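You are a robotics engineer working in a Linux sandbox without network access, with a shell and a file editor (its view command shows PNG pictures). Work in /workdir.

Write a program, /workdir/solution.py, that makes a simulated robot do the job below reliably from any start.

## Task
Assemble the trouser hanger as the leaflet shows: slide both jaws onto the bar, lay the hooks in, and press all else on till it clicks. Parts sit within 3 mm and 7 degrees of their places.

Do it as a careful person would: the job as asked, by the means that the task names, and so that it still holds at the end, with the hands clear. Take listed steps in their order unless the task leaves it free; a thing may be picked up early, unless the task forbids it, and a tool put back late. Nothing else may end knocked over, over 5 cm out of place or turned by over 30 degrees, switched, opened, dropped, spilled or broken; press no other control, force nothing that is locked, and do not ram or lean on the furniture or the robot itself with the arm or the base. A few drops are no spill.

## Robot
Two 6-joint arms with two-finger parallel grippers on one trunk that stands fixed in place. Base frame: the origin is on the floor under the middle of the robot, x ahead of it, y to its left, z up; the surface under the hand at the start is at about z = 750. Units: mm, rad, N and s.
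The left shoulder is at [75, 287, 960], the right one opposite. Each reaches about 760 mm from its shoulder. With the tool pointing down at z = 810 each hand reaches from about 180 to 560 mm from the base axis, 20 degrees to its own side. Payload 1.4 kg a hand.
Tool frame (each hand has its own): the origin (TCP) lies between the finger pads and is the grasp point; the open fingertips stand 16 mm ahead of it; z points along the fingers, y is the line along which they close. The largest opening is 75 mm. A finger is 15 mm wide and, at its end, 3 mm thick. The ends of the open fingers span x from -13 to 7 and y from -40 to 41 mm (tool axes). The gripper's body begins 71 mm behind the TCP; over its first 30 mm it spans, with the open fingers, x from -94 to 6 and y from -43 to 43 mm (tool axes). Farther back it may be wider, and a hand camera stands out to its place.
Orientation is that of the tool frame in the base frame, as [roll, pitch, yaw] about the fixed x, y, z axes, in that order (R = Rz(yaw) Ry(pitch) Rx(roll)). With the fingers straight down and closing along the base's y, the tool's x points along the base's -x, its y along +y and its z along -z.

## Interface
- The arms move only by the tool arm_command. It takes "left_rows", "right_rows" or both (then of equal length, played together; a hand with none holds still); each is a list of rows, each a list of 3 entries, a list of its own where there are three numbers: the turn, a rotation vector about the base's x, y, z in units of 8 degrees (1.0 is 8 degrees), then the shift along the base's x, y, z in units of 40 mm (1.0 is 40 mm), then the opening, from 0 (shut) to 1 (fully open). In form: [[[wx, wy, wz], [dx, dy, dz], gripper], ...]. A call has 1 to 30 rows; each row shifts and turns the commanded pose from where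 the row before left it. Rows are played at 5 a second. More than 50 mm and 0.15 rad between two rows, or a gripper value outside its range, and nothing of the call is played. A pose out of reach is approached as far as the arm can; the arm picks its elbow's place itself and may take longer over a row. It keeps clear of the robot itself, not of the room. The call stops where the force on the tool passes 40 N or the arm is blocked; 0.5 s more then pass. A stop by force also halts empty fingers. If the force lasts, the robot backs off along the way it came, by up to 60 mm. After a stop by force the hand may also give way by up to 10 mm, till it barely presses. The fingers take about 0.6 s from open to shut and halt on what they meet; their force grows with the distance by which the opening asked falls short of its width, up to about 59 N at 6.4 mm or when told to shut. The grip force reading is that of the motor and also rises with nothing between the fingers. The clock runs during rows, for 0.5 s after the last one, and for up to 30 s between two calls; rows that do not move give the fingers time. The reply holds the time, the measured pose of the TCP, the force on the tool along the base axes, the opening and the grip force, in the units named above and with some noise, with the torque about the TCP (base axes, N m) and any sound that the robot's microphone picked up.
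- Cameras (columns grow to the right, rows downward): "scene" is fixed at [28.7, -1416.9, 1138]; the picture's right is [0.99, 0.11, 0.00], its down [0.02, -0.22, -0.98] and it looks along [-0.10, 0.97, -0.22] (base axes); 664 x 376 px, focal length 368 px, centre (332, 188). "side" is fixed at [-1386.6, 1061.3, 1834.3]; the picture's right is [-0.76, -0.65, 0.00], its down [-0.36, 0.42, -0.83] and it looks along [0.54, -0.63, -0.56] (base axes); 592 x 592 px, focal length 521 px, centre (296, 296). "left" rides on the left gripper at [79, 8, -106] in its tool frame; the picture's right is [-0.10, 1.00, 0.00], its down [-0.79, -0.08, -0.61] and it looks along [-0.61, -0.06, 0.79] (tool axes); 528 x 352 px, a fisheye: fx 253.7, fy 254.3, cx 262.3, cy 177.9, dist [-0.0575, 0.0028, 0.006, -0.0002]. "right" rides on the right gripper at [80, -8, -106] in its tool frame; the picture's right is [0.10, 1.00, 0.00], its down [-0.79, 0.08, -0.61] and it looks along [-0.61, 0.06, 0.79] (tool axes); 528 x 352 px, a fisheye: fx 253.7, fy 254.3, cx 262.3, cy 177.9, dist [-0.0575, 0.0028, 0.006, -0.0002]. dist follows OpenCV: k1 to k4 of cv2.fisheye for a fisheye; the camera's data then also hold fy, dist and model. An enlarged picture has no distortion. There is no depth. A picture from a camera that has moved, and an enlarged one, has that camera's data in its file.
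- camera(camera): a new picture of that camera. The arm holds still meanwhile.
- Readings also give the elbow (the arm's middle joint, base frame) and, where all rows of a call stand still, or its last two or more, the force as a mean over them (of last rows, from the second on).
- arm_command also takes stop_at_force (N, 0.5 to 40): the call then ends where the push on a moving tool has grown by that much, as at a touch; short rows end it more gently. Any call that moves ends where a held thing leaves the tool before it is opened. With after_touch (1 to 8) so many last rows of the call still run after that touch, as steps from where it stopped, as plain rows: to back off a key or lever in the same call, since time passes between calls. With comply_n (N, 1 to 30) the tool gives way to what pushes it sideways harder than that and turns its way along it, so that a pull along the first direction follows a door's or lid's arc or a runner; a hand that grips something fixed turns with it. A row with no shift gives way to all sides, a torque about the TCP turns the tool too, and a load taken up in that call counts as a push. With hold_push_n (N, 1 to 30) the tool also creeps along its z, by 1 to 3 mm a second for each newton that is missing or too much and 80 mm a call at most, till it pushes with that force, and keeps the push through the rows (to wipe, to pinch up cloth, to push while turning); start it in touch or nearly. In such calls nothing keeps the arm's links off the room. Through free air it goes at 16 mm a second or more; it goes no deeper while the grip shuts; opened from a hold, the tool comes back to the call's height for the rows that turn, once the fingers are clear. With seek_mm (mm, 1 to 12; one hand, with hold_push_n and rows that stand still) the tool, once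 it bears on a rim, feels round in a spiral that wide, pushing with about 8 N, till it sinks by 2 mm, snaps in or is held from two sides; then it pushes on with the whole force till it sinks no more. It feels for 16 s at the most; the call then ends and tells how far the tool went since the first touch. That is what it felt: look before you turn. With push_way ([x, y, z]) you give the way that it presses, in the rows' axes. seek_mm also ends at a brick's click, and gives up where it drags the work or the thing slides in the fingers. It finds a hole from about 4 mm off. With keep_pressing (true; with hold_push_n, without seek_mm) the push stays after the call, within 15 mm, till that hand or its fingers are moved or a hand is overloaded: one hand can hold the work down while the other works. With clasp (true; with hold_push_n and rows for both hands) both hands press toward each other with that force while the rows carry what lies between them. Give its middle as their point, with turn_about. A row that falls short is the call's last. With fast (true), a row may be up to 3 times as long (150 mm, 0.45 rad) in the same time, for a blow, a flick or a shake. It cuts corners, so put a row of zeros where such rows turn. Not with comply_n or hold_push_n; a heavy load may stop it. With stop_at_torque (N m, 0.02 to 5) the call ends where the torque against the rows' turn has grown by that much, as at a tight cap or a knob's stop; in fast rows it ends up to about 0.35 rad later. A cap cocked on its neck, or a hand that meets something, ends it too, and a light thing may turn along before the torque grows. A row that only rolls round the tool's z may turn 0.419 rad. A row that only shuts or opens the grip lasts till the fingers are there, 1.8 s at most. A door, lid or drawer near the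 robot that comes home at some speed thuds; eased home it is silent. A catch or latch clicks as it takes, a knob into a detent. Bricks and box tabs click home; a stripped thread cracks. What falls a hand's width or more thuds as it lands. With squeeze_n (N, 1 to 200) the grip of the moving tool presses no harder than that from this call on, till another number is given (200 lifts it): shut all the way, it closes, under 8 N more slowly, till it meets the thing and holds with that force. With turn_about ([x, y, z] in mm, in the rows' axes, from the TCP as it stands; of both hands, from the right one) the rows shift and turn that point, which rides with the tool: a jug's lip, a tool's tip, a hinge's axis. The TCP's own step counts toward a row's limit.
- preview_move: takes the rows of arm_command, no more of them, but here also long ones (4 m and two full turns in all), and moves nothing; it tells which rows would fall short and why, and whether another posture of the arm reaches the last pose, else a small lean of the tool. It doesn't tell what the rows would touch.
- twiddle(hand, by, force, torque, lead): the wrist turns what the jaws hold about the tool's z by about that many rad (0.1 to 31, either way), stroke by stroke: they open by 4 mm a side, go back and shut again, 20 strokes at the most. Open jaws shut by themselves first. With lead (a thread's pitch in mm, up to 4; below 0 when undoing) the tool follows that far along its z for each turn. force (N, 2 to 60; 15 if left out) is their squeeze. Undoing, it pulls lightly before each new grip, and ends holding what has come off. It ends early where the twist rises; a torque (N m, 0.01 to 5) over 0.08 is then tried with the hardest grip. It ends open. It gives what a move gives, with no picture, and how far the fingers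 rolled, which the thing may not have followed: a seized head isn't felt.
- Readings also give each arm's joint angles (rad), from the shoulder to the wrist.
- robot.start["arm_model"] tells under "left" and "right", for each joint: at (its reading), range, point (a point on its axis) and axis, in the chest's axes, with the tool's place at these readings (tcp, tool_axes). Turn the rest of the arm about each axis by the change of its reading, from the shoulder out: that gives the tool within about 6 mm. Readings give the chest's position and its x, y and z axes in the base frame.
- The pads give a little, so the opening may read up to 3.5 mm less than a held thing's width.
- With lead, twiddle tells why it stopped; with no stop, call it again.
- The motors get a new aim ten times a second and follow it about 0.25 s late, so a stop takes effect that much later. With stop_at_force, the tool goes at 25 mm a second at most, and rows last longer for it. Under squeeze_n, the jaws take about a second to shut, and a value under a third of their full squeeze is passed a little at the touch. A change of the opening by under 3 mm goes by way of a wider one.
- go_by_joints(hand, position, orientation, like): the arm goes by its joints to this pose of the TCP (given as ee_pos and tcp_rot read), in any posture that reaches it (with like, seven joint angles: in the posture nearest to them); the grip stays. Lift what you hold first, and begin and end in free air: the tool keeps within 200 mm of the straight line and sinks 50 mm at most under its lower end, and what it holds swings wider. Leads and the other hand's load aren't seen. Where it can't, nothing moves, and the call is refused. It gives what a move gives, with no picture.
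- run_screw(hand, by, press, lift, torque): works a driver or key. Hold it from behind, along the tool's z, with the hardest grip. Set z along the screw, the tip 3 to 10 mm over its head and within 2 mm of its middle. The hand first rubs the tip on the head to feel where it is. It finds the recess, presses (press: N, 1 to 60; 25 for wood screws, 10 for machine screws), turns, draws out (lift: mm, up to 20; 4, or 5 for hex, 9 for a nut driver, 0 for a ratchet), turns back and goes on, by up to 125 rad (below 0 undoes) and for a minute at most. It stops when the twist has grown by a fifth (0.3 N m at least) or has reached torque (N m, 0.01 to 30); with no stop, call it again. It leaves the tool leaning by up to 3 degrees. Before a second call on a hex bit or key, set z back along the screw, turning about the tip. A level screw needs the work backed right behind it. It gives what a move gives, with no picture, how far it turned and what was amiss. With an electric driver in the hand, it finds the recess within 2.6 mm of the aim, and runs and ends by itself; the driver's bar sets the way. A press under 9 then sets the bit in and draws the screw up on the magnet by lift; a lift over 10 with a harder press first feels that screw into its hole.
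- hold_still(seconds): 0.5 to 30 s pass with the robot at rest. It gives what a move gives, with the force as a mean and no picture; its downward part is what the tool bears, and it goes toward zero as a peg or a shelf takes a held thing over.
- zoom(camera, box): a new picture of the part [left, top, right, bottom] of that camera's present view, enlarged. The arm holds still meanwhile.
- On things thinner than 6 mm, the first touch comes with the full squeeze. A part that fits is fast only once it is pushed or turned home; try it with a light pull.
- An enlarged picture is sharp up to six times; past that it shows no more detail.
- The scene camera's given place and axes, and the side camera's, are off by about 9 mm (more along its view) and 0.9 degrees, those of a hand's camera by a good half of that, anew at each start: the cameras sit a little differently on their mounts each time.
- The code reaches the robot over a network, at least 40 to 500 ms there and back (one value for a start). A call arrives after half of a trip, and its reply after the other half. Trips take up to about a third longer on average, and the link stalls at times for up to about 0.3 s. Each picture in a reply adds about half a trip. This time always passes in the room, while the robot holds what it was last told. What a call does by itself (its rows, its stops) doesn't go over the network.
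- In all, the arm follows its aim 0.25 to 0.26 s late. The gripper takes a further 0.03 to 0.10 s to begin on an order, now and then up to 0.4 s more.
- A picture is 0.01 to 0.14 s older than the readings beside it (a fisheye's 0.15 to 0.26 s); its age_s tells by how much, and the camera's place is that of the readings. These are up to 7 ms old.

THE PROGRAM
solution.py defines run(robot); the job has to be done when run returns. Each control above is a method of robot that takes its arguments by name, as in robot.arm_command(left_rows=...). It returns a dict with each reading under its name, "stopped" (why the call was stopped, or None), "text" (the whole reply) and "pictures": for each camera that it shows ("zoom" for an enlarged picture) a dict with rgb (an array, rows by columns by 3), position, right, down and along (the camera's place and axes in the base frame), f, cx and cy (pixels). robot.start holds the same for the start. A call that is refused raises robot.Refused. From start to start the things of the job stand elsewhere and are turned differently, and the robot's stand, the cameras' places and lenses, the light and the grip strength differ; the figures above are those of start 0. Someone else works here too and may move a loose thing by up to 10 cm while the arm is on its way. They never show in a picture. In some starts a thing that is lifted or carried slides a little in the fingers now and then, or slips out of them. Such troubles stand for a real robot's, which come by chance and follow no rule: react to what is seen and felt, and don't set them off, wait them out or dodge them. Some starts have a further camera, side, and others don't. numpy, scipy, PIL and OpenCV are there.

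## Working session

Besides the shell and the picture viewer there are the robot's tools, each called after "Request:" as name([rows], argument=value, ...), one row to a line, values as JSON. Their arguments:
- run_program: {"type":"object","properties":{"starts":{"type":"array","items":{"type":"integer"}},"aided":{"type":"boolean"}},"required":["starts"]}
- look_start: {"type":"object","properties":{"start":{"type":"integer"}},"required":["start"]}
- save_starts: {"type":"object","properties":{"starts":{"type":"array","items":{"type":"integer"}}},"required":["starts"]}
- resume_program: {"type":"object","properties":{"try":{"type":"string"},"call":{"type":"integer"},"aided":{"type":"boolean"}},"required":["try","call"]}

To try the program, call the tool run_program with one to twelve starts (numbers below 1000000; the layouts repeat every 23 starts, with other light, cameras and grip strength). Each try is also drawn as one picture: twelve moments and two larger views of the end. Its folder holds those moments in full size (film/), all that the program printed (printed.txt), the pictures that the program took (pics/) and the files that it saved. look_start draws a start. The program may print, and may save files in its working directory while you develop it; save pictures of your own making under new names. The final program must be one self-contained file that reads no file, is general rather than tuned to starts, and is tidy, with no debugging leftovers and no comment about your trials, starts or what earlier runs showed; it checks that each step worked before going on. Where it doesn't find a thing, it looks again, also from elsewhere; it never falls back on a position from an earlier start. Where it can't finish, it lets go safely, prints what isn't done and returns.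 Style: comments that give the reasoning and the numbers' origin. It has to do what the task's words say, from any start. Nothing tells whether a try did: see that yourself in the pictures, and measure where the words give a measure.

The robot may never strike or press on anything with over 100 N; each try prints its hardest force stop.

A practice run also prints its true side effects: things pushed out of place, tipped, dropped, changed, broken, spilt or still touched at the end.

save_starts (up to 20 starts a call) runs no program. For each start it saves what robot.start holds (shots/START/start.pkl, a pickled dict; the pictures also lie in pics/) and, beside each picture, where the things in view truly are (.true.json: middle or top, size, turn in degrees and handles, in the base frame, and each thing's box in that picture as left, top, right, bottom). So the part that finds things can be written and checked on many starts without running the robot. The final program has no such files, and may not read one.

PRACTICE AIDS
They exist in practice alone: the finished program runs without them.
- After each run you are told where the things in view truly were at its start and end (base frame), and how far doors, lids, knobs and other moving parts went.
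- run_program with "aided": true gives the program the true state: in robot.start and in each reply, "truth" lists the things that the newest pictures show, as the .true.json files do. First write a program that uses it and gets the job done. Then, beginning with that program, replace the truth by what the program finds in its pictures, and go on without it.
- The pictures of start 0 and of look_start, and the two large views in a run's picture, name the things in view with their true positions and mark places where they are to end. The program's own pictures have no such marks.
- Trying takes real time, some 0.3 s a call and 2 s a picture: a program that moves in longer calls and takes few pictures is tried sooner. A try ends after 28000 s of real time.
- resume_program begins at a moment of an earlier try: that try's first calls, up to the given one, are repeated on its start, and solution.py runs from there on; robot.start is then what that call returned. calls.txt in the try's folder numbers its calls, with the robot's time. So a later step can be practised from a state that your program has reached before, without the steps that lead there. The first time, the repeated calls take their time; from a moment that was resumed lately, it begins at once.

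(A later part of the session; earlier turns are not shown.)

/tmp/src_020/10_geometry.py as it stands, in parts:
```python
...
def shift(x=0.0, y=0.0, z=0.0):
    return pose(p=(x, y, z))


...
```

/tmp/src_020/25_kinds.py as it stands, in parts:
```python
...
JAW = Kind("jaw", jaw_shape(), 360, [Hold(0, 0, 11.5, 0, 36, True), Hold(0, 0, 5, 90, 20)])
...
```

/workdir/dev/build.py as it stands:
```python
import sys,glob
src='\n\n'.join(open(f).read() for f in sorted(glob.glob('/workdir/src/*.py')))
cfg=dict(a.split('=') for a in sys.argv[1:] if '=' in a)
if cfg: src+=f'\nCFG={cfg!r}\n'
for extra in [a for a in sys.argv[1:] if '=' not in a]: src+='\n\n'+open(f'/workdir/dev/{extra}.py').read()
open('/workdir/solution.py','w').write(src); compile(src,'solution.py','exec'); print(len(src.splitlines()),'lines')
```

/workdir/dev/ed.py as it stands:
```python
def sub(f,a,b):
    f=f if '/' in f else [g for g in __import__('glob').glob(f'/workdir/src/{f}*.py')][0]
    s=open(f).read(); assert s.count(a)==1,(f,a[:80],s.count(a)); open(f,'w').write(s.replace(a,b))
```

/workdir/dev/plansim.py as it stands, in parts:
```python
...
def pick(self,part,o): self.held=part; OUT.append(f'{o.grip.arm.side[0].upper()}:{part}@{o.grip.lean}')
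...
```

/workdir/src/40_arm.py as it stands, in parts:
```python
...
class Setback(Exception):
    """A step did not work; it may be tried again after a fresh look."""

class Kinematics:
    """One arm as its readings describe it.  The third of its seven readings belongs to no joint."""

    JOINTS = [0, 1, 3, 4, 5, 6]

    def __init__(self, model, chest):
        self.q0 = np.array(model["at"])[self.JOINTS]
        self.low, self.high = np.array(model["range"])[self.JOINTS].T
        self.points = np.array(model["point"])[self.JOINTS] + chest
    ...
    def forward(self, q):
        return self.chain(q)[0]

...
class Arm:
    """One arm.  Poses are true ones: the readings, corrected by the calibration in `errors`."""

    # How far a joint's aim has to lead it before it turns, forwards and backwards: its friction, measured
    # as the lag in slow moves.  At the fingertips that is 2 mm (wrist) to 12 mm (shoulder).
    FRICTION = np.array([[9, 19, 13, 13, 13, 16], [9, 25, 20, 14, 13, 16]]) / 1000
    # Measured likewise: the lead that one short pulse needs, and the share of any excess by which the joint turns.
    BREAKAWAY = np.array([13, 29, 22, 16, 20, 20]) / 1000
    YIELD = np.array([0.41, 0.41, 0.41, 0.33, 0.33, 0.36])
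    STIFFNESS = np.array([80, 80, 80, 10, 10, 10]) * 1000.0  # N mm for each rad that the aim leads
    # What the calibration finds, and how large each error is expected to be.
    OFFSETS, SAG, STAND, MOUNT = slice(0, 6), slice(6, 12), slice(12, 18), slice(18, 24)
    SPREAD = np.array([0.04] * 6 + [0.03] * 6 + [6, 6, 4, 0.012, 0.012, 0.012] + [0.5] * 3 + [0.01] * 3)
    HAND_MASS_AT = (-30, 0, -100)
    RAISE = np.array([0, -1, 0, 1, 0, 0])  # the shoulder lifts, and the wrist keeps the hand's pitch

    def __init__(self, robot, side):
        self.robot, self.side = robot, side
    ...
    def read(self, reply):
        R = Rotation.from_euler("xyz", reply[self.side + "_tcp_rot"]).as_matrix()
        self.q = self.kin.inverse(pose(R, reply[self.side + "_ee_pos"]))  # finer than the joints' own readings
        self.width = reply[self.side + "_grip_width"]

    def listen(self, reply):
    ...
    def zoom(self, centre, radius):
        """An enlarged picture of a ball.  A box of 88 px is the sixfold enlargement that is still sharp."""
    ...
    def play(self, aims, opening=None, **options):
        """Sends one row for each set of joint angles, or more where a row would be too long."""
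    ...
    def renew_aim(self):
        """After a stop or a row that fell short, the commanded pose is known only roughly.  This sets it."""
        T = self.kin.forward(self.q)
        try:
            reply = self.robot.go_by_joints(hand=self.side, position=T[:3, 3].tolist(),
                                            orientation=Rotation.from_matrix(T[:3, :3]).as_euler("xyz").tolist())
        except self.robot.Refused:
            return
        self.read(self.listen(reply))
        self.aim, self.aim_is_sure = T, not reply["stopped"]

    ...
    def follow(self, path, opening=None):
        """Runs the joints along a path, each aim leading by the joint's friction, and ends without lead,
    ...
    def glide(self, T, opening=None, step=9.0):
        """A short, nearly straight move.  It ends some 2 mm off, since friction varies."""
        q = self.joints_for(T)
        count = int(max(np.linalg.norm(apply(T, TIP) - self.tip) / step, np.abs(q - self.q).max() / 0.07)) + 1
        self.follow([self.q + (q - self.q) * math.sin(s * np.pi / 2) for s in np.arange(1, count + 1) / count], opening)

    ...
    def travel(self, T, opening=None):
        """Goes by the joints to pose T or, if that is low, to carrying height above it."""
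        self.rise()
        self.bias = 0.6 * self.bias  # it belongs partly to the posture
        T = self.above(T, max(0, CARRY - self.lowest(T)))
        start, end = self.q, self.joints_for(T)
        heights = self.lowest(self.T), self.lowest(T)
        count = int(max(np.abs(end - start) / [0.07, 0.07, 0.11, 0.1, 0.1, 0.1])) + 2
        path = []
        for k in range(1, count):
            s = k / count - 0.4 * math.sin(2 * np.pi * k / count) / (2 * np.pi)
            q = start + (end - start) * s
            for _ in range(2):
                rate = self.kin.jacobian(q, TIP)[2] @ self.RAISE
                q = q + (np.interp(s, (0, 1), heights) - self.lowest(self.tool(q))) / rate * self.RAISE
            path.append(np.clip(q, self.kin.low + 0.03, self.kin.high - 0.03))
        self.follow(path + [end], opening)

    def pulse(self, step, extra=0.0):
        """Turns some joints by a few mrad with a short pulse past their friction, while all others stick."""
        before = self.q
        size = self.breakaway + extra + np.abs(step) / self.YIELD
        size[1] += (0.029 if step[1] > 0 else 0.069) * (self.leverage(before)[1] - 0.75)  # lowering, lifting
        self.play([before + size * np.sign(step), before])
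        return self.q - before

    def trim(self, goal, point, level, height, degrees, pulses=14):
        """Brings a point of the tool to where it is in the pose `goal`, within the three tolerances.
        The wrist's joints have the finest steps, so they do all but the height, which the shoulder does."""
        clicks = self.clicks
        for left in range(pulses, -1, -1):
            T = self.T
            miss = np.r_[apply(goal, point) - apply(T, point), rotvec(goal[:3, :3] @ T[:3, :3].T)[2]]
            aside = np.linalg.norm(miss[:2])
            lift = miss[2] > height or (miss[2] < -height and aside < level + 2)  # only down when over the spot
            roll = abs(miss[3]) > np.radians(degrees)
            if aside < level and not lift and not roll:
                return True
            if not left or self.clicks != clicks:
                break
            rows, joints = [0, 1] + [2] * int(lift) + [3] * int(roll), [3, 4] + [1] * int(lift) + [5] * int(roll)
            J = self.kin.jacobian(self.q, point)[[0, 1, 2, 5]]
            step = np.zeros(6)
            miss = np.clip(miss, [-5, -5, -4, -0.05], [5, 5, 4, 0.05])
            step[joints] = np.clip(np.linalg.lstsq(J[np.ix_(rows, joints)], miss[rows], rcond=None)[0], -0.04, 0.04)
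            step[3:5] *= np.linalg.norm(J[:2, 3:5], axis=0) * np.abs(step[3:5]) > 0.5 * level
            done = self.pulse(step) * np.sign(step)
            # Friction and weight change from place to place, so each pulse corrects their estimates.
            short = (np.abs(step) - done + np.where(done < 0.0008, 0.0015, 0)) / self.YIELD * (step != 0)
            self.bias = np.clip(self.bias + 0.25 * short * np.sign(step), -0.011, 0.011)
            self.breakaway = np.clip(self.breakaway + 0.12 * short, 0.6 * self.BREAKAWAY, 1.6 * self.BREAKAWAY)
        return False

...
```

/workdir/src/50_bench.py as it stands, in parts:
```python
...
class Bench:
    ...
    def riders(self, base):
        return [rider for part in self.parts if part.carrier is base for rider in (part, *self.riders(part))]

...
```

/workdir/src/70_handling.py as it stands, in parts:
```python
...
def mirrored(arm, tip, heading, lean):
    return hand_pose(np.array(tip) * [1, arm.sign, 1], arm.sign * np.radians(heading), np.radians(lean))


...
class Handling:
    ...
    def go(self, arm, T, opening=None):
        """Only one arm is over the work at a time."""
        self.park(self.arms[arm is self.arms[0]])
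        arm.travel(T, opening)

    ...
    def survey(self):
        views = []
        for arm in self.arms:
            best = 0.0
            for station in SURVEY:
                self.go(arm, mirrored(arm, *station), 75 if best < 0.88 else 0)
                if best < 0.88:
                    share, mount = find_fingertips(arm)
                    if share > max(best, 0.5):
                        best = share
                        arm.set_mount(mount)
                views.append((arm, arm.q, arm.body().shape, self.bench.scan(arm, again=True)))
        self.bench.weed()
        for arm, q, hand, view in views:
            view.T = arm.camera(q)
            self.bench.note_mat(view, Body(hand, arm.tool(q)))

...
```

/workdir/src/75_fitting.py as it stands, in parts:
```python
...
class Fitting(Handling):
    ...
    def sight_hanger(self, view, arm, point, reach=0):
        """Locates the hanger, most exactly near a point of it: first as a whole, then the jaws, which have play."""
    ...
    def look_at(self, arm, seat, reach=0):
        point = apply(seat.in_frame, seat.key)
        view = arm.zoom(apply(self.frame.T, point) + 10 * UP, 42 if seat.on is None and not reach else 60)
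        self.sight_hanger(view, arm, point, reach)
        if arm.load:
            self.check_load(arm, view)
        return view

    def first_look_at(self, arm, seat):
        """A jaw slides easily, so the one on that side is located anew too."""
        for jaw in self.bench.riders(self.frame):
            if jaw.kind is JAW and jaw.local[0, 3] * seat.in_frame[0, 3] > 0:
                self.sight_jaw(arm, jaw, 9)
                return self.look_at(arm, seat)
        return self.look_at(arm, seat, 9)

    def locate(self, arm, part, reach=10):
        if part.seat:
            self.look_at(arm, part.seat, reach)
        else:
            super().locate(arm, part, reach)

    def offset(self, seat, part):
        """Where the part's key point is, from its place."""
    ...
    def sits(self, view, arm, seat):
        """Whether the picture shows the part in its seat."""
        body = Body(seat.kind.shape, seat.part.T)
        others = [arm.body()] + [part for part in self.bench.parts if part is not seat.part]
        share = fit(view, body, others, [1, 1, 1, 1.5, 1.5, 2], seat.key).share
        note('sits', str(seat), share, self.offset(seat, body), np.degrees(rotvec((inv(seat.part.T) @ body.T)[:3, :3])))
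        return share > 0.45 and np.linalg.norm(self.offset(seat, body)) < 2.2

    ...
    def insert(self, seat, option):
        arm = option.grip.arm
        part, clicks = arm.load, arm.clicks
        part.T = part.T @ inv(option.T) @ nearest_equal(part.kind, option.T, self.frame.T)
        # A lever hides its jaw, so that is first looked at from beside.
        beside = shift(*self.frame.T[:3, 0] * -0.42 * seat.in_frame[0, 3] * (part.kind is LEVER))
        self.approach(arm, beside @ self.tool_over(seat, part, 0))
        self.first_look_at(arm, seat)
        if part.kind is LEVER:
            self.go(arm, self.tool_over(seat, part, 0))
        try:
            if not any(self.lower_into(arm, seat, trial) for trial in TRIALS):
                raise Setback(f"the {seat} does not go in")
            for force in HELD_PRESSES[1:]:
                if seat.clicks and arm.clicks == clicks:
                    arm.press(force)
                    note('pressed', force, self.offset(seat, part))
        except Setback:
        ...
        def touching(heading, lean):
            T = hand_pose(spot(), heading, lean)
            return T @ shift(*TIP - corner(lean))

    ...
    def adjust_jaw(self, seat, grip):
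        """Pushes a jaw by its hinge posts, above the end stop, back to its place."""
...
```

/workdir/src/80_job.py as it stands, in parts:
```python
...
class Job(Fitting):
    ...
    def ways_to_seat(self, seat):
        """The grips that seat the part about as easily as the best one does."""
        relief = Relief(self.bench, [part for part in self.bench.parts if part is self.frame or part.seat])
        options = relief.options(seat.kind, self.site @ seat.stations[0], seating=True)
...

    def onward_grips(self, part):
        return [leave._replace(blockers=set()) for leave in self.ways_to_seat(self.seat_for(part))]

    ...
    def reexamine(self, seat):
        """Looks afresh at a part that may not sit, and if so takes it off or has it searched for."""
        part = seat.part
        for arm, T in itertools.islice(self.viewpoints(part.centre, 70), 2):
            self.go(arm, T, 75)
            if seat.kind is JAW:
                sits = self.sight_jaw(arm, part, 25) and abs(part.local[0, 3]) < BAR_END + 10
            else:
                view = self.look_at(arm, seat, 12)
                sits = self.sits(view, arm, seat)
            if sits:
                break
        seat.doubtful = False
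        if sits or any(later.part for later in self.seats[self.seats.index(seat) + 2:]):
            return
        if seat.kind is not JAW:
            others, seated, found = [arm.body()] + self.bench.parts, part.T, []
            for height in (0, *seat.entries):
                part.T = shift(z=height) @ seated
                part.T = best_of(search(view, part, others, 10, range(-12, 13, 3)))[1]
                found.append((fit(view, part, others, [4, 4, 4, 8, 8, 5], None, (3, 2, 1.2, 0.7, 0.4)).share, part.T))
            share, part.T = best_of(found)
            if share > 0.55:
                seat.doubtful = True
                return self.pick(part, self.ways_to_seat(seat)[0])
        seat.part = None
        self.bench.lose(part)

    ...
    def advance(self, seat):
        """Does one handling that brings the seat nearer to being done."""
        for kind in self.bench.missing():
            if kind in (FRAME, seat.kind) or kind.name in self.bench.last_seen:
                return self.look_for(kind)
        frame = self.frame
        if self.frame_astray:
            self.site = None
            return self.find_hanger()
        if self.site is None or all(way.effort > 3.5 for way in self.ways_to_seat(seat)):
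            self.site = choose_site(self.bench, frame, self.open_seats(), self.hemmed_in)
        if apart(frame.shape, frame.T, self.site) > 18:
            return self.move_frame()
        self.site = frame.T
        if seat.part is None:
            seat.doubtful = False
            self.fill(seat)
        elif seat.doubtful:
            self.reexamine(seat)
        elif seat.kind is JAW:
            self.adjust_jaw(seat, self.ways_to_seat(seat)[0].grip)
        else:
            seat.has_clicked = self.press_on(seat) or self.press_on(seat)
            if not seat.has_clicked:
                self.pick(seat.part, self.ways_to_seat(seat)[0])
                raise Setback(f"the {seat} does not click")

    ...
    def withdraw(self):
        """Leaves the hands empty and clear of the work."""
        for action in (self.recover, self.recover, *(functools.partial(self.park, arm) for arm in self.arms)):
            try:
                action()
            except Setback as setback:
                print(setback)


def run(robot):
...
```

```bash
cd /workdir && cat src/60_plan.py src/00_head.py
```

```text
# --------------------------------------------------------------------------------------
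# Planning: which hand takes a part how, and where it is put down if it has to be gripped anew
# --------------------------------------------------------------------------------------

LEANS = (-20, -10, 0, 10, 20, 28, 35, 40)  # degrees; leaning adds reach
FAR_LEANS = (35, 40, 44, 47, 50)  # beyond 50 the hand's camera would touch the bench
SEATING_LEANS = (-10, 0, 10, 20)  # steep enough to press with, and to look down on the joint
SPARE_OPENING = 13.0  # how much wider than the part the fingers open
FINGER_ROOM = 20.0  # the gap between two things that lets an open finger in with ease


class Grip:
    """A way to hold a kind of part.  `tool` is the tool's pose in the part's axes."""

    def __init__(self, arm, hold, side, lean, far):
        self.arm, self.hold, self.lean, self.far = arm, hold, lean, far
        self.failures = 0
        heading, slope = np.radians(hold.closing + side), math.sin(np.radians(lean))
        # Leaning raises one corner of the 12 mm fingertip and moves the middle of what still overlaps the part.
        ahead = np.array([math.cos(heading), math.sin(heading), 0]) * (0 if far else 8 * slope - 1)
        self.tool = hand_pose(np.array([hold.x, hold.y, hold.z + 5 * abs(slope)]) + ahead, heading, np.radians(lean))

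    def effort(self, poses):
        """How awkward it is on a part at each of the poses."""
        return (self.arm.strain(poses @ self.tool, 0.3 if self.far else 0.58) + ((self.lean + 3) / 20) ** 2
                + (self.hold.askew / 20) ** 2 + (0 if self.hold.seats else 0.7) + 0.6 * self.failures ** 2)


class Option(collections.namedtuple("Option", "effort grip T blockers")):
    """A grip on a part that has pose T, and the other parts that would have to be moved first."""

    @property
    def cost(self):
        return self.effort + 8 * len(self.blockers)


def askew(hold, degrees):
    """A hold with the fingers turned against the faces; they overlap the part by up to 20 mm."""
    turn = np.radians(abs(degrees))
    width = min((hold.width + 20 * math.sin(turn)) / math.cos(turn), 75 - SPARE_OPENING)
    return hold._replace(closing=hold.closing + degrees, width=round(width), askew=abs(degrees))


@functools.lru_cache(maxsize=None)
def grips_of(arm, name, far):
    """At the end of its reach the hand can hardly turn, so there it has to take a part askew."""
    kind = next(kind for kind in KINDS if kind.name == name)
    holds = [askew(hold, degrees) for hold in kind.holds for degrees in range(-45, 46, 9)] if far else kind.holds
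    sides = (90, -90) if kind.period == 360 else (90,)
    grips = [Grip(arm, *choice, far) for choice in itertools.product(holds, sides, FAR_LEANS if far else LEANS)]
    return [grip for grip in grips if apply(grip.tool, arm.camera_box.corners)[:, 2].min() > 7]


def equal_poses(kind, T):
    return T @ turns_about_z(kind.period)


@functools.lru_cache(maxsize=None)
def turns_about_z(step):
    return np.array([pose(rot(np.radians(turn) * UP)) for turn in range(0, 360, step)])


def efforts(grips, poses):
    return np.stack([grip.effort(poses) for grip in grips], axis=-1)


@functools.lru_cache(maxsize=None)
def hand_points(arm, width):
    """Points all over the underside of a hand whose fingers move between `width` and wider."""
    fingers = [Shape("black", finger_pieces(w, FINGER[:3]), spacing=4).points for w in (width, width + SPARE_OPENING)]
    return np.vstack(fingers + [Shape("black", [box(-96, 8, -64, 64, -80, -71)], spacing=10).points,
                                arm.camera_box.points])


def movable(part):
    return part is not None and part.seat is None and part.kind is not FRAME


class Relief:
    """How high things stand on the bench, cell by cell, and which part it is."""

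    MARGIN = 2.5  # around every part, for the errors of a move

    def __init__(self, bench, without=()):
        self.bench = bench
        self.parts = [part for part in bench.parts if part not in without]
        for part in bench.parts:  # what a part covers or shades is mat too
            bench.paint(bench.mat, apply(part.T, part.shape.corners), 1, 4 + part.shape.high[2] / 2)
        self.mat = mat = cv2.morphologyEx(bench.mat, cv2.MORPH_CLOSE, np.ones((5, 5), np.uint8))
        # What is not mat and lies behind mat is some other thing.  Its height is unknown, so it is taken to
        # rise from its rim as steeply as a propped-up leaflet does.
        other = ((mat == 0) & (np.cumsum(mat, axis=0) > 5)).astype(np.uint8)
        self.height = other * (10 + 1.7 * bench.CELL * cv2.distanceTransform(other, cv2.DIST_L2, 3))
        self.owner = np.full(mat.shape, -1, np.int32)
        pieces = [(apply(part.T, piece), k) for k, part in enumerate(self.parts) for piece in part.shape.pieces]
        for points, k in sorted(pieces, key=lambda piece: piece[0][:, 2].max()):
            bench.paint(self.height, points, float(points[:, 2].max() - TABLE), self.MARGIN)
            bench.paint(self.owner, points, k, self.MARGIN)

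    def room(self):
        free = ((self.mat > 0) & (self.height == 0)).astype(np.uint8)
        return self.bench.CELL * cv2.distanceTransform(free, cv2.DIST_L2, 3)

    def room_around(self, points):
        return self.room[self.bench.cells(points)].min()

    def blockers(self, points):
        """The parts that the points would touch; None among them stands for something else."""
        cells = self.bench.cells(points)
        height = self.height[cells]
        return {self.parts[k] if k >= 0 else None
                for k in set(self.owner[cells][(height > 0) & (points[:, 2] - TABLE < height + 2.9)])}

    def option(self, effort, grip, T):
        """None if the hand would touch something that may not be moved."""
        blockers = self.blockers(apply(T @ grip.tool, hand_points(grip.arm, grip.hold.width)))
        return Option(effort, grip, T, blockers) if all(map(movable, blockers)) else None

    def options(self, kind, T, seating=False, far=False):
        """The ways to grip a part that has pose T, the cheapest first."""
        poses = equal_poses(kind, T)
        grips = [grip for arm in self.bench.arms for grip in grips_of(arm, kind.name, far)
                 if not seating or (grip.hold.seats and grip.lean in SEATING_LEANS)]
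        table = efforts(grips, poses)
        options = [self.option(table[i, k], grips[k], poses[i])
                   for k in range(len(grips)) for i in np.argsort(table[:, k])[:12] if table[i, k] < np.inf]
        return sorted(filter(None, options), key=lambda option: option.cost)


def direct_way(takes, leaves):
    """The cheapest two options that share a grip, or None."""
    pairs = [(take, leave) for take in takes for leave in leaves if take.grip is leave.grip]
    return min(pairs, key=lambda pair: pair[0].cost + 2 * pair[1].cost, default=None)


def stopover(relief, part, takes, leaves, reserved):
    """The first move of the cheapest way from one of the options `takes` to one of `leaves`, with the part
    put down on free mat and gripped anew once or twice: the options for taking it up and putting it down."""
    kind, step = part.kind, 15 if part.kind.period < 30 else 30
    spots = np.array([(x, y, TABLE) for x in range(250, 600, 25) for y in range(-400, 426, 25)])
    spots = spots[(relief.room[relief.bench.cells(spots)] > 28) & ~reserved[relief.bench.cells(spots)]]
    poses = np.array([shift(*spot) for spot in spots])[:, None] @ turns_about_z(step) @ shift(*-part.shape.middle[:2])
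    poses = poses.reshape(len(spots), 360 // kind.period, -1, 4, 4).swapaxes(1, 2).reshape(-1, 360 // kind.period, 4, 4)
    outline = part.shape.points[::len(part.shape.points) // 80]
    free_room = np.where(reserved, 0, relief.room)
    room = np.array([free_room[relief.bench.cells(apply(T, outline))].min() for T in poses[:, 0]])
    poses, room = poses[room > 16], room[room > 16]
    if not (takes and leaves and len(poses)):
        return None
    detour = sum(np.linalg.norm(poses[:, 0, :3, 3] - T[:3, 3], axis=1) for T in (part.T, leaves[0].T))
    stay = 2 + detour / 300 + 30 / np.minimum(room, 40)
    grips = [grip for arm in relief.bench.arms for grip in grips_of(arm, kind.name, False)
             if abs(grip.lean) <= 20 or any(take.grip is grip for take in takes)]
    table = efforts(grips, poses)
    effort, turn = table.min(axis=1), table.argmin(axis=1)
    first, last = ([min((o.cost for o in options if o.grip is grip), default=np.inf) for grip in grips]
                   for options in (takes, leaves))
    for _ in range(300):  # collisions are few, so only the best way is tested for them, till one has none
        finish = effort + 2 * np.array(last)
        after_one = stay + finish.min(axis=1)
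        onward = effort + (effort + after_one[:, None]).min(axis=0)
        total = first + effort + np.minimum(after_one, stay + onward.min(axis=1))[:, None]
        spot, k = np.unravel_index(np.argmin(total), total.shape)
        if total[spot, k] == np.inf:
            break
        regrip = np.argmin(np.minimum(finish[spot], onward[spot]))
        put, again = (relief.option(effort[spot, g], grips[g], poses[spot, turn[spot, g]]) for g in (k, regrip))
        if put and again and not put.blockers | again.blockers:
            return next(take for take in takes if take.grip is grips[k]), put
        stay[spot] = np.inf
    return None


def way_in(relief, part):
    """How to draw a far part 60 mm nearer over the mat: the options at both ends, or None."""
    ways = []
    for take in relief.options(part.kind, part.T, far=True)[:8]:
        inward = unit((take.grip.arm.kin.shoulder - part.centre) * [1, 1, 0])
        for turn in (0, 0.4, -0.4, 0.8, -0.8):
            poses = [shift(*rot(turn * UP) @ inward * way) @ take.T for way in (0, 20, 40, 60)]
            legs = [relief.option(0, take.grip, T) for T in poses]
            swept = in_the_way(relief.parts, [np.vstack([apply(T, part.shape.corners) for T in poses])], 9)
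            effort = take.grip.effort(poses[-1]) + abs(turn)
            if all(legs) and all(map(movable, swept)) and effort < np.inf:
                ways.append((take, Option(effort, take.grip, poses[-1], set(swept).union(*(o.blockers for o in legs)))))
    return min(ways, key=lambda way: way[0].cost + way[1].cost, default=None)


def spot_near(relief, part, option):
    """The free spot nearest to an option's at which its grip can put the part down, or None."""
    for x, y in sorted(itertools.product(range(-180, 181, 15), repeat=2), key=np.linalg.norm):
        T = shift(x, y) @ option.T
        if relief.room_around(apply(T, part.shape.points)) > 4 and option.grip.effort(T) < np.inf:
            spot = relief.option(0, option.grip, T)
            if spot and not spot.blockers:
                return spot
    return None


def footprints(seat):
    """Outlines, in the frame's axes, of the room that a seat takes, with a jaw's way onto the bar."""
    return np.vstack([apply(T, seat.kind.shape.corners) for T in seat.stations])


def site_cost(relief, T, seats, limit=np.inf):
    """How awkward the seats are for the arms if the frame has pose T; infinite if that is no place for it."""
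    outline = np.vstack([FRAME.shape.corners] + [footprints(seat) for seat in seats])
    cost = 0.0 if relief.room_around(apply(T, outline)) > 12 else np.inf
    for seat in seats:
        for station in seat.stations:
            if cost < limit:
                options = relief.options(seat.kind, T @ station, seating=True)
                cost += 2 * options[0].cost if options else np.inf
    return cost


def hanger_outlines(bench, frame, T):
    """The outlines of the frame and all that is on it, if the frame has pose T."""
    return [outline for part in (frame, *bench.riders(frame))
            for outline in outlines(part.shape, T @ inv(frame.T) @ part.T)]


def choose_site(bench, frame, seats, keep_off):
    """Where to assemble: the frame's present pose unless another one is so much better as to be worth a move.
    The parts `keep_off` cannot be gripped while the hanger lies near them."""
    relief = Relief(bench, without=bench.parts)
    takes = relief.options(FRAME, frame.T)

    def crowding(T):
        hanger = hanger_outlines(bench, frame, T)
        return (1.5 * len(in_the_way(filter(movable, bench.parts), hanger, FINGER_ROOM))
                + 50 * len(in_the_way(keep_off, hanger, 13)))

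    best = (site_cost(relief, frame.T, seats) + crowding(frame.T), frame.T)
    for x, y, yaw in itertools.product(range(350, 471, 30), (0, -35, 35, -70, 70), (-90, 90, -100, 100, -80, 80)):
        T = flat(x, y, np.radians(yaw))
        cost = 2 + site_cost(relief, T, seats, best[0] - 2)
        way = cost < best[0] and direct_way(takes, relief.options(FRAME, T))
        if way:
            best = min(best, (cost + (way[0].cost + way[1].cost) / 4 + crowding(T), T), key=lambda pair: pair[0])
    if best[0] == np.inf:
        raise Setback("no place to assemble the hanger")
    return best[1]
"""Assembles the trouser hanger with two soft arms and their hand cameras.

Units are mm, rad, N and s unless a name says otherwise.  A pose is a 4 x 4 matrix.
"""
import collections
import functools
import itertools
import math

import cv2
import numpy as np
from scipy.spatial import ConvexHull
from scipy.spatial.transform import Rotation

TABLE = 750.0  # height of the bench; the arms are calibrated against this plane
UP = np.array([0.0, 0.0, 1.0])
```

```bash
cd /workdir && python3 - <<'E'
exec(open('dev/ed.py').read())
sub('40','''        self.width = reply[self.side + "_grip_width"]
''','''        self.posture, self.width = reply[self.side + "_joint angles"], reply[self.side + "_grip_width"]
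''')
sub('40','''        """After a stop or a row that fell short, the commanded pose is known only roughly.  This sets it."""
        T = self.kin.forward(self.q)
        try:
            reply = self.robot.go_by_joints(hand=self.side, position=T[:3, 3].tolist(),
''','''        """Sets the commanded pose outright.  Rows only add to it, so it drifts from what is reckoned here."""
        T = self.kin.forward(self.q)
        try:
            reply = self.robot.go_by_joints(hand=self.side, position=T[:3, 3].tolist(), like=list(self.posture),
''')
sub('40','''        self.follow(path + [end], opening)
''','''        self.follow(path + [end], opening)
        self.renew_aim()
''')
sub('40','''        self.play([before + size * np.sign(step), before])
        return self.q - before
''','''        self.play([before + size * np.sign(step), before])
        self.add_bias(-self.HOLD_BACK * (self.q - before))
        return self.q - before

    def add_bias(self, change):
        self.bias = np.clip(self.bias + change, -self.MOST_BIAS, self.MOST_BIAS)
''')
sub('40','''            self.bias = np.clip(self.bias + 0.25 * short * np.sign(step), -0.011, 0.011)
''','''            self.add_bias(0.25 * short * np.sign(step))
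''')
sub('40','''    STIFFNESS =''','''    # Swing and elbow are never pulsed; if they creep, their aims are held back by this share of it.
    HOLD_BACK = np.array([0.6, 0, 0.6, 0, 0, 0])
    MOST_BIAS = np.array([8, 11, 25, 11, 11, 11]) / 1000
    STIFFNESS =''')
sub('75','''            self.look_at(arm, part.seat, reach)
        else:
''','''            self.look_at(arm, part.seat, reach)
        elif self.bench.riders(part):
            self.sight_hanger(arm.zoom(part.centre, part.shape.radius), arm, part.shape.middle, reach)
        else:
''')
sub('75','''        self.first_look_at(arm, seat)
        arm.glide(shift(z=6) @ touching(heading, lean), 0)
''','''        if not self.sits(self.first_look_at(arm, seat), arm, seat) and not seat.has_clicked:
            seat.doubtful = True
            raise Setback(f"the {seat} is not ready to be pressed")
        arm.glide(shift(z=6) @ touching(heading, lean), 0)
''')
sub('80','''            if sits:
                break
        seat.doubtful = False
''','''            # A jaw may only be hidden from one side; an offset of the others may not show from one side.
            if sits == (seat.kind is JAW):
                break
        seat.doubtful = False
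''')
sub('80','''                return self.pick(part, self.ways_to_seat(seat)[0])''','''                return self.pick(part, self.best_way(seat))''')
sub('80','''            self.adjust_jaw(seat, self.ways_to_seat(seat)[0].grip)''','''            self.adjust_jaw(seat, self.best_way(seat).grip)''')
sub('80','''                self.pick(seat.part, self.ways_to_seat(seat)[0])
''','''                seat.doubtful = True
                self.pick(seat.part, self.best_way(seat))
''')
sub('80','''    def onward_grips(''','''    def best_way(self, seat):
        for way in self.ways_to_seat(seat):
            return way
        raise Setback(f"no hand gets at the {seat}")

    def onward_grips(''')
E
grep -n "sits" runs/023_start*/log.txt | grep -v "fit sits" | awk '{print}' | sed 's/.*sits //' | python3 -c "
import sys,re,collections,numpy as np
D=collections.defaultdict(list)
for l in sys.stdin:
    m=re.match(r'(.*?)( on the \w+)? ([\d.]+) \[(.*?)\] \[(.*?)\]',l); D[m[1]].append([float(m[3]),*map(float,m[4].split()),*map(float,m[5].split())])
np.set_printoptions(precision=2,suppress=True,linewidth=200)
for k,v in D.items(): v=np.array(v); print(k,len(v),'share',np.sort(v[:,0])[:4],np.median(v[:,0]),'off',np.sort(np.linalg.norm(v[:,1:4],axis=1))[-3:],'rot',np.abs(v[:,4:]).max(0))
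"
```

```text
small hook 12 share [0.95 0.96 0.96 0.96] 0.96 off [0.59 0.65 1.  ] rot [0.61 0.45 0.61]
large hook 12 share [0.94 0.95 0.95 0.96] 0.965 off [0.96 0.96 1.21] rot [0.32 1.03 0.46]
button 12 share [0.89 0.92 0.92 0.94] 0.945 off [0.55 0.61 0.89] rot [0.35 0.61 0.  ]
neck cover 12 share [0.86 0.86 0.86 0.86] 0.89 off [1.04 1.12 1.22] rot [3.46 0.77 0.47]
pad 24 share [0.37 0.69 0.71 0.72] 0.765 off [0.38 0.62 2.1 ] rot [0.55 0.57 2.03]
end stop 27 share [0.28 0.35 0.41 0.73] 0.9 off [1.17 1.23 1.98] rot [1.18 1.06 3.2 ]
lever 22 share [0.88 0.91 0.93 0.94] 0.97 off [0.71 0.85 1.45] rot [1.33 1.42 0.15]
spring 22 share [0.65 0.68 0.68 0.7 ] 0.76 off [0.88 0.89 0.96] rot [1.31 0.91 0.64]
```

```bash
cd /workdir && for r in $(grep -l "DOES NOT SIT" runs/023*/log.txt); do echo $r; grep -v "CHECKPOINT\|====" $r | grep -B7 -A9 "DOES NOT SIT" | sed 's/hold([^)]*) //; s/ [0-9]*s\]/]/; s/  */ /g' | cut -c1-120; done
```

```text
runs/023_start26/log.txt
[677 p300] fit sight_hanger frame 0.55/526 [-0.03 0.21 -1.54] [ 0.4 -0.9 -0.4]
[680 p300] aligned [ 0.48 -0.1 2.7 ]
[683 p300] REPLY {'heard': 'snap'} 
[683 p300] entered [ 0.3 -0.86 1.49]
[686 p301] fit sight_hanger jaw 0.48/332 [0.51 0.09 0.01] [ 0.1 0. -0.6]
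[686 p301] fit sits pad 0.37/82 [-0.09 -0.09 0.03] [ 0.3 0.3 -0.9]
[686 p301] sits pad on the right 0.37 [-0.09 -0.09 0.03] [ 0.3 0.28 -0.93]
[686 p301] DOES NOT SIT
[686 p301] >> set_aside end stop
[686 p301] >> pick end stop <left lean 28 cost 3.1 at [623. 248.] -172>
[692 p304] fit locate end stop 0.95/148 [ 0.55 0.26 -0.31] [-0.3 0.6 2.8]
[697 p305] >> put <left lean 28 cost 2.6 at [450. 250.] 120>
[707 p307] >> pick end stop <left lean 0 cost 0.3 at [451. 249.] 120>
[711 p310] fit locate end stop 0.96/171 [-0.86 0.38 -1.8 ] [-1.1 0.4 0. ]
[721 p312] fit refit end stop 0.84/112 [ 0.88 0.22 -0.21] [ 0.2 -3.5 0.2]
[721 p312] >> insert end stop on the left <left lean 0 cost 0.2 at [376. 228.] 92>
[725 p315] jaw [-119.86 0.37 0.14] -0.46 0.86
runs/023_start33/log.txt
[822 p297] aligned [-0.26 -1.45 10.39]
[827 p297] entered [1.03 0.81 6.43]
[830 p298] pressed 4 [2.95 0.56 2.29]
[831 p298] pressed 10 [3.29 0.95 1.99]
[832 p298] pressed 14 [3.55 1.19 2.28]
[835 p299] fit sits end stop 0.28/173 [ 0.34 0.62 -0.19] [-0.6 -0.1 -0.3]
[835 p299] sits end stop on the right 0.28 [ 0.34 0.62 -0.19] [-0.6 -0.06 -0.3 ]
[835 p299] DOES NOT SIT
[835 p299] >> reexamine end stop on the right
[837 p300] fit sits end stop 0.35/166 [ 0.13 -0.33 -0.13] [-0.2 -0.7 -0.2]
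[837 p300] sits end stop on the right 0.35 [ 0.13 -0.33 -0.13] [-0.15 -0.7 -0.19]
[839 p301] fit sits end stop 0.41/151 [ 1.84 -0. 0.74] [0. 0.3 0.8]
[839 p301] sits end stop on the right 0.41 [ 1.84 -0. 0.74] [0.01 0.29 0.8 ]
[839 p301] fit reexamine end stop 0.94/107 [-0.16 1.16 2.25] [-11.9 -8.8 1. ]
[839 p301] fit reexamine end stop 0.94/108 [ 1.43 -1.91 -5.2 ] [-12.4 -8.7 -1.9]
[839 p301] >> pick end stop <left lean 0 cost 0.2 at [379. 189.] 90>
[858 p306] fit refit end stop 0.82/117 [ 1.93 0.37 -0.1 ] [ 0.5 -4.6 -0.2]
```

```bash
cd /workdir && cat src/20_shapes.py | sed -n '1,200p'
```

```text
# --------------------------------------------------------------------------------------
# Shapes: every part is a union of convex pieces, each given by its corners
# --------------------------------------------------------------------------------------

def rect(x0, x1, y0, y1, z):
    return [(x0, y0, z), (x1, y0, z), (x1, y1, z), (x0, y1, z)]


def box(x0, x1, y0, y1, z0, z1):
    return rect(x0, x1, y0, y1, z0) + rect(x0, x1, y0, y1, z1)


def prism(outline, z0, z1):
    return [(x, y, z) for z in (z0, z1) for x, y in outline]


def circle(x, y, radius, z, corners=16):
    return [(x + radius * math.cos(a), y + radius * math.sin(a), z)
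            for a in np.arange(corners) * 2 * np.pi / corners]


def arc(y, radius, first_degree, last_degree, count):
    return [(radius * math.cos(a), y + radius * math.sin(a))
            for a in np.radians(np.linspace(first_degree, last_degree, count))]


def pair(points, axis=0):
    """A piece and its mirror image."""
    return [np.array(points, float), np.array(points, float) * np.where(np.arange(3) == axis, -1, 1)]


def band(line, width, height):
    """The pieces of a bent band with round ends."""
    line = np.array(line, float)
    side = unit(np.gradient(line, axis=0))[:, ::-1] * [1, -1] * width / 2
    return ([prism([*(line + side)[k:k + 2], *(line - side)[k:k + 2]], 0, height) for k in range(len(line) - 1)]
            + [circle(*end, width / 2, 0) + circle(*end, width / 2, height) for end in line[[0, -1]]])


class Shape:
    """A solid with points strewn along its edges.  `holes` are rims drawn on upper faces."""

    def __init__(self, colour, pieces, holes=(), fillet=0.0, spacing=1.0):
        self.colour, self.fillet = colour, fillet
        self.pieces = [np.array(p, float) for p in pieces]
        self.corners = np.vstack(self.pieces)
        self.low, self.high = self.corners.min(axis=0), self.corners.max(axis=0)
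        self.middle = (self.low + self.high) / 2
        self.radius = np.linalg.norm(self.corners - self.middle, axis=1).max()
        planes, edges = [], []
        for piece in self.pieces:
            hull = ConvexHull(piece)
            planes.append(np.unique(hull.equations.round(5), axis=0))
            for i, neighbours in enumerate(hull.neighbors):
                for j in neighbours[neighbours > i]:
                    n1, n2 = hull.equations[i, :3], hull.equations[j, :3]
                    if n1 @ n2 < 0.9995:
                        edges.append((*piece[np.intersect1d(hull.simplices[i], hull.simplices[j])], n1, n2, False))
        for hole in map(np.array, holes):
            edges += [(a, b, UP, unit(hole.mean(axis=0) - (a + b) / 2), True)
                      for a, b in zip(hole, np.roll(hole, 1, axis=0))]
        self.planes = np.vstack(planes).astype(np.float32)
        self.first_plane = np.cumsum([0] + [len(p) for p in planes[:-1]])
        samples = []
        for a, b, n1, n2, is_hole in edges:
            count = max(1, round(np.linalg.norm(b - a) / spacing))
            samples += [(*(a + (b - a) * (k + 0.5) / count), *(b - a), *n1, *n2, is_hole) for k in range(count)]
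        points, along, n1, n2, is_hole = np.split(np.array(samples), [3, 6, 9, 12], axis=1)
        # Where a face runs on into a neighbouring piece there is no edge to be seen.
        cosine = np.sum(n1 * n2, axis=1, keepdims=True)
        real = np.ones(len(points), bool)
        for face, other in ((n1, n2), (n2, n1)):
            real &= self.distance(points + 0.2 * unit(other - cosine * face) - 0.1 * face) > 0
        real |= is_hole[:, 0] > 0
        self.points, self.along, self.n1, self.n2, self.cosine = (
            a[real] for a in (points, unit(along), n1, n2, cosine))

    def distance(self, points):
        """A lower bound of each point's distance from the solid; negative inside."""
        height = points.astype(np.float32) @ self.planes[:, :3].T + self.planes[:, 3]
        return np.maximum.reduceat(height, self.first_plane, axis=1).min(axis=1)

    def hides(self, points, eye, grow):
        """Whether the solid, grown by `grow`, cuts the line from each point to the eye."""
        height = points.astype(np.float32) @ self.planes[:, :3].T + (self.planes[:, 3] - np.float32(grow))
        rate = (eye - points).astype(np.float32) @ self.planes[:, :3].T
        rate[np.abs(rate) < 1e-9] = 1e-9
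        cut = -height / rate
        enter = np.maximum.reduceat(np.where(rate < 0, cut, 0), self.first_plane, axis=1)
        leave = np.minimum.reduceat(np.where(rate > 0, cut, 1), self.first_plane, axis=1)
        return (np.maximum(enter, 0) < leave).any(axis=1)

    def edges(self, eye):
        """Edge points that face the eye, with their outward direction across the line of sight."""
        sight = unit(eye - self.points)
        f1, f2 = np.sum(sight * self.n1, axis=1), np.sum(sight * self.n2, axis=1)
        across = np.cross(sight, self.along)
        length = np.linalg.norm(across, axis=1, keepdims=True) + 1e-9
        corner = (self.n1 + self.n2) / (1 + self.cosine)
        across *= np.where(np.sum(across * corner, axis=1, keepdims=True) < 0, -1, 1) / length
        outline = np.minimum(f1, f2) < 0
        rounded = self.points + self.fillet * (np.where(outline[:, None], across, unit(corner)) - corner)
        keep = (np.maximum(f1, f2) > 0) & (outline | (self.cosine[:, 0] < 0.85)) & (length[:, 0] > 0.3)
        return [a[keep] for a in (self.points, rounded, across, self.along, outline)]


# All sizes below were measured by fitting the pieces to enlarged pictures of the parts.  Each part has the
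# axes that the frame has in the finished hanger (x along the bar, y towards the large hook), and z = 0 where
# it stands on the bench.

def frame_shape():
    top, floor = 11.83, 2.35
    hub = pair(prism([(7.35, -20), (14.09, -20), (51.9, -8.03), (51.9, 8.03), (14.09, 13), (7.35, 13)], 0, top))
    slot = [box(-7.35, 7.35, -20, 8.33, 0, floor), box(-7.35, 7.35, 8.33, 14.08, 0, top)]
    neck = (pair(box(7.34, 14.09, 13, 22.35, 0, top)) + pair(box(3.86, 14.09, 22.35, 44.07, 0, top))
            + pair(box(14.09, 17, 41.15, 44.07, 0, top)) + [box(-7.34, 7.34, 14.08, 44.07, 0, floor)])
    bar = (pair(box(51.9, 90, -8.03, 8.03, 2.3, 9.7))
           + pair(box(90, 160, -6.04, 6.04, 3.55, 8.53) + [(166, y, z) for y in (-3.3, 3.3) for z in (4.8, 7.2)]))
    post = [circle(0, 0, 2.5, floor) + circle(0, 0, 2.5, 16.5) + circle(0, 0, 1.74, 19.05)]
    return Shape("white", hub + slot + neck + bar + post, pair(circle(155, 0, 2.5, 8.53)), fillet=0.28)


def large_hook_shape():
    line = [(0, 50.55), (0.08, 53.7), (1.78, 58.2), (5.53, 62.7), (11.5, 66.9), (17.15, 71.2)]
    return Shape("grey", band(line + arc(88, 24, -33, 195, 20), 8.15, 10.45)
                 + [box(-3.47, 3.47, 22.1, 50.55, 3.8, 10.45), box(-6.96, 6.96, 14.5, 22.1, 3.8, 10.45)])


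def small_hook_shape():
    line = [(0.11, -26), (-2.03, -30), (-7.19, -34)] + arc(-46, 14, 142, 380, 16)
    shank = [box(-6.95, 6.95, -20.65, 7.9, 2.55, 10.93), box(-6.95, 6.95, -27.94, -20.65, 0, 10.93)]
    return Shape("grey", band(line, 8.14, 10.93) + shank, [circle(0, 0, 3.1, 10.93)])


def jaw_shape():
    tunnel = pair(box(-18, 18, 6.6, 10, 2.5, 9.1), axis=1) + [box(-18, 18, -10, 10, 9.1, 11.6)]
    hinge = pair(box(13.2, 18, -4, 4, 11.6, 19.8) + rect(14.75, 18, -2.2, 2.2, 22.6))
    pocket = pair(box(11.55, 13.95, -59.55, -44.45, 2.5, 5)) + [
        box(-13.95, 13.95, y0, y1, 2.5, 5) for y0, y1 in ((-44.45, -42), (-62, -59.55))]
    plate_and_ridge = [box(-18, 18, -62, 30, 0, 2.5), box(-11.95, 11.95, -2.5, 2.5, 11.6, 14.6)]
    return Shape("blue", plate_and_ridge + tunnel + hinge + pocket, pair(rect(12.33, 15.08, -30.66, -17.34, 2.5)))


def lever_shape():
    halves = ([(9.94, 30.1), (17, 22.1), (17, 4.64)], [(12.6, 4.64), (12.6, -4.64)], [(17, -4.64), (17, -12.05)],
              [(12.6, -12.05), (12.6, -33.85)], [(12.6, -33.85), (17, -41.8), (17, -57.75), (12.8, -61.9)])
    return Shape("white", [np.vstack(pair(prism(half, 3.9, 7.6))) for half in halves])


def spring_shape():
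    outer = [(14.3, 0), (14.3, 17.4), (13.6, 19.5), (6.8, 20.8), (0, 20.85)]
    inner = [(13.1, 0), (13.1, 16.9), (12.7, 18.4), (6.7, 19.6), (0, 19.65)]
    return Shape("steel", [piece for k in range(4) for piece in pair(
        [(x, y, z) for x, z in outer[k:k + 2] + inner[k:k + 2] for y in (-6, 6)])])


def cover_shape():
    legs = pair(box(14.45, 17.5, -13.47, 13.47, 2.2, 10.75) + rect(15.8, 17.5, -13.47, 13.47, 0))
    return Shape("white", [box(-17.5, 17.5, -13.47, 13.47, 10.75, 13)] + legs, fillet=0.22)


def stop_shape():
    legs = pair(box(-8, 8, 6.4, 9.8, 2, 9) + rect(-8, 8, 8, 9.8, 0), axis=1)
    return Shape("grey", [box(-8, 8, -9.8, 9.8, 9, 14.3)] + legs, fillet=0.3)


def pad_shape():
    return Shape("black", [box(-11, 11, -7, 7, 1.2, 7.7) + rect(-10, 10, -6, 6, 0)], fillet=0.1)


def button_shape():
    return Shape("red", [circle(0, 0, 11, 0, 48) + circle(0, 0, 11, 9.75, 48)], fillet=0.4)


# The hand, in the tool's axes.  Finger sections, measured in the other hand's pictures:
# z, x of the slanting front edge, thickness at the straight back edge (x = 6) and at the front edge.
FINGER = [(16, -5.8, 2.5, 2.5), (-4, -23, 5.7, 6.5), (-24, -41, 11, 18.5), (-44, -65.5, 19.2, 26.7), (-71, -94, 26, 30)]
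TIP = np.array([0.0, 0.0, 16.0])  # the point between the ends of the fingers


def finger_pieces(width, sections):
    rings = [[(6, width / 2, z), (front, width / 2, z), (6, width / 2 + back_t, z), (front, width / 2 + front_t, z)]
             for z, front, back_t, front_t in sections]
    return [piece for a, b in zip(rings, rings[1:]) for piece in pair(a + b, axis=1)]


@functools.lru_cache(maxsize=None)
def hand_shape(width):
    return Shape("black", finger_pieces(width, FINGER) + [box(-98, 8, -64, 64, -85, -71)], spacing=20)


def fingertips_shape(width):
    """The last 14 mm of the fingers, with the rounded corner that the hand's camera sees as their point."""
    face = [(4.2, 16, 2.5), (6, 14, 2.8), (-5.8, 16, 2.5), (6, 2, 4.5), (-17.8, 2, 5)]
    return Shape("black", pair([(x, width / 2 + y, z) for x, z, thick in face for y in (0, thick)], axis=1),
                 fillet=0.6, spacing=0.3)
```

```bash
cd /workdir && for r in runs/023*/log.txt; do awk '/>> insert end stop/{f=1; printf "%s %s: ", substr(FILENAME,15,2), $10} f&&/entered|pressed 4|snap/{sub(/^\[[^]]*\] /,""); gsub(/  +/," "); sub(/REPLY.*/,"snap"); printf "%s ", $0} f&&/sits end/&&!/fit/{f=0; print ""}' $r; done | sed 's/entered//g; s/pressed 4/p/'
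```

```text
23 left:  [-0.23 -0.99 5.37] p [-1.01 0.93 0.1 ] 
23 right:  [ 1.05 -0.18 6.3 ] p [ 0.4 -0.12 0.6 ] 
24 left:  [-0.78 -2.41 4.67] p [ 0.34 -0.26 -0.17] 
24 right:  [ 0.66 -2.25 4.69] p [ 0.28 -0.63 0.51] 
25 left:  [-0.68 -2.17 4.98] snap p [-0.09 -0.19 -1.35] 
25 right:  [ 0.92 -1.89 4.84] p [ 0.12 1.23 -0.64] 
26 left:  [-1.01 -2.43 5.29] snap p [ 1.36 1.67 -1.34] 
26 right:  [ 0.57 -1.16 6.24] p [ 1.14 -0.49 -0.01] 
27 left:  [ 0.94 -0.63 6.07] p [-0.42 -1.31 -0.22] 
27 right:  [ 1.55 -1.63 5.4 ] p [-0.09 0.16 -1.11] snap 
28 left:  [-0.33 -2.32 5.67] p [-0.91 -1.21 -0.12] 
28 right:  [ 1.49 -1.39 5.1 ] p [ 1.58 0.8 -0.15] 
29 left:  [ 0.12 -0.61 5.93] p [2.84 1.96 2.17] 
29 right:  [ 3.77 -0.66 5.89] p [3.52 0.64 2.32] 
30 left:  [-2.19 -1.95 3.71] p [ 0.58 -1.65 -0.14] snap 
30 right:  [ 0.76 -2.16 4.92] p [ 0.6 -1.21 -0.21] 
31 left:  [-0.36 -1.64 5.12] p [0.78 3. 2.97] 
31 right:  [ 1.62 -0.68 5.53] p [0.81 0.04 2.64] 
32 left:  [-1.17 -3.96 6.21] p [-2.03 -2.47 2.71] 
32 right:  [ 0.23 -2.84 5.55] p [ 0.83 0.45 -0.13] 
33 left:  [ 3.45 -1.08 6.1 ] p [ 1.26 -2.94 6.1 ]  [-2.29 0.48 5.85] pressed 4 [ 0.26 -1. 0.22] 
33 right:  [1.03 0.81 6.43] p [2.95 0.56 2.29] 
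33 right:  [1.15 1.4 6.16] p [ 0.47 1.94 -0.05] 
34 left:  [-1.6 -2.43 5.18] snap p [ 0.85 0.45 -1.22] 
34 right:  [ 1.42 -1.25 6.33] p [ 1.04 -1.81 -0.22] 
```

```bash
cd /workdir && python3 - <<'E'
exec(open('dev/ed.py').read())
sub('70','''                self.go(arm, mirrored(arm, *station), 75 if best < 0.88 else 0)
''','''                with reported():  # a picture from wherever the hand got to serves as well
                    self.go(arm, mirrored(arm, *station), 75 if best < 0.88 else 0)
''')
sub('40','''class Kinematics:''','''@contextlib.contextmanager
def reported():
    try:
        yield
    except Setback as setback:
        print(setback)


class Kinematics:''')
sub('00','import collections\n','import collections\nimport contextlib\n')
sub('80','''            try:
                action()
            except Setback as setback:
                print(setback)
''','''            with reported():
                action()
''')
s=open('dev/build.py').read()
s=s.replace("cfg=dict(","if len(sys.argv)==1:\n    import re; src=re.sub(r'\\n *note\\(.*','',src)\ncfg=dict(")
open('dev/build.py','w').write(s)
E
dev/lg 020_start7 | grep -B4 -A8 "left the tool" | cut -c1-120 | head -30; dev/lg 023_start28 150 215;  python3 dev/build.py dbg max=1800
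```

```text
[471 p202] sits neck cover 0.9 [-0.04 0.67 0.08] [0.77 0.21 0.17]
[471 p202] >> pick jaw <right lean 20 cost 1.7 at [552. -71.] 128>
[476 p204] fit locate jaw 0.98/349 [0. -1.18 -1.71] [-0.1 -0. 0.2]
[478 p205] fit locate jaw 0.96/341 [-0.05 -2.22 -1.57] [-0.1 -0. -0. ]
[486 p205] REPLY {} stopped in row 7 (right hand): the held thing left the tool; the commanded pose is now the measured 
[486 p205] SETBACK the right arm was stopped: stopped in row 7 (right hand): the held thing left the tool; the commanded
[486 p205] >> look_for Kind(name='jaw', shape=<<run_path>.Shape object at 0x7f62238d0dd0>, period=360, holds=[Hold(x=0, 
[489 p207] >> pick jaw <right lean -10 cost 1.8 at [549. -72.] 129>
[508 p210] SETBACK the fingers did not get round the jaw
[510 p210] >> pick jaw <right lean 20 cost 1.7 at [550. -72.] 129>
[516 p213] fit locate jaw 0.97/341 [-0.14 -1.24 -1.02] [-0.2 -0. 0. ]
[533 p214] >> put <right lean 20 cost 1.6 at [425. 59.] 180>
[550 p217] >> pick jaw <left lean 0 cost 0.4 at [423. 59.] -180>
[567 p222] >> slide_on jaw on the left <left lean 0 cost 0.3 at [350. 144.] -91>
[159 p120] >> put <left lean 0 cost 0.3 at [450. 150.] -30>
[160 p120] REPLY {} stopped in row 9 (left hand): the held thing left the tool; the commanded pose is now the measured one
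[160 p120] SETBACK the left arm was stopped: stopped in row 9 (left hand): the held thing left the tool; the commanded pose is now
[161 p120] >> look_for spring
[165 p122] >> move_frame
[165 p122] >> pick spring <left lean -10 cost 0.4 at [404. 62.] -44>
[178 p126] >> put <left lean -10 cost 0.4 at [450. 150.] -30>
[190 p128] >> move_frame
[190 p128] >> pick frame <right lean 0 cost 1.1 at [489. -71.] -89>
[195 p131] fit locate frame 0.81/299 [3.52 -0.33 6.51] [-0.4 -1.1 -0. ]
[197 p132] fit locate frame 0.84/260 [3.13 -0.02 3.48] [-0.5 -1.7 -0. ]
[208 p133] fit refit frame 0.69/149 [-0.75 -0.32 0.09] [1.1 -1.3 0.2]
[208 p133] fit refit frame 0.66/171 [1.09 -0.35 0.28] [2.3 -3.5 0.6]
[208 p133] >> put <right lean 0 cost 1.1 at [380. 70.] -90>
2395 lines
```

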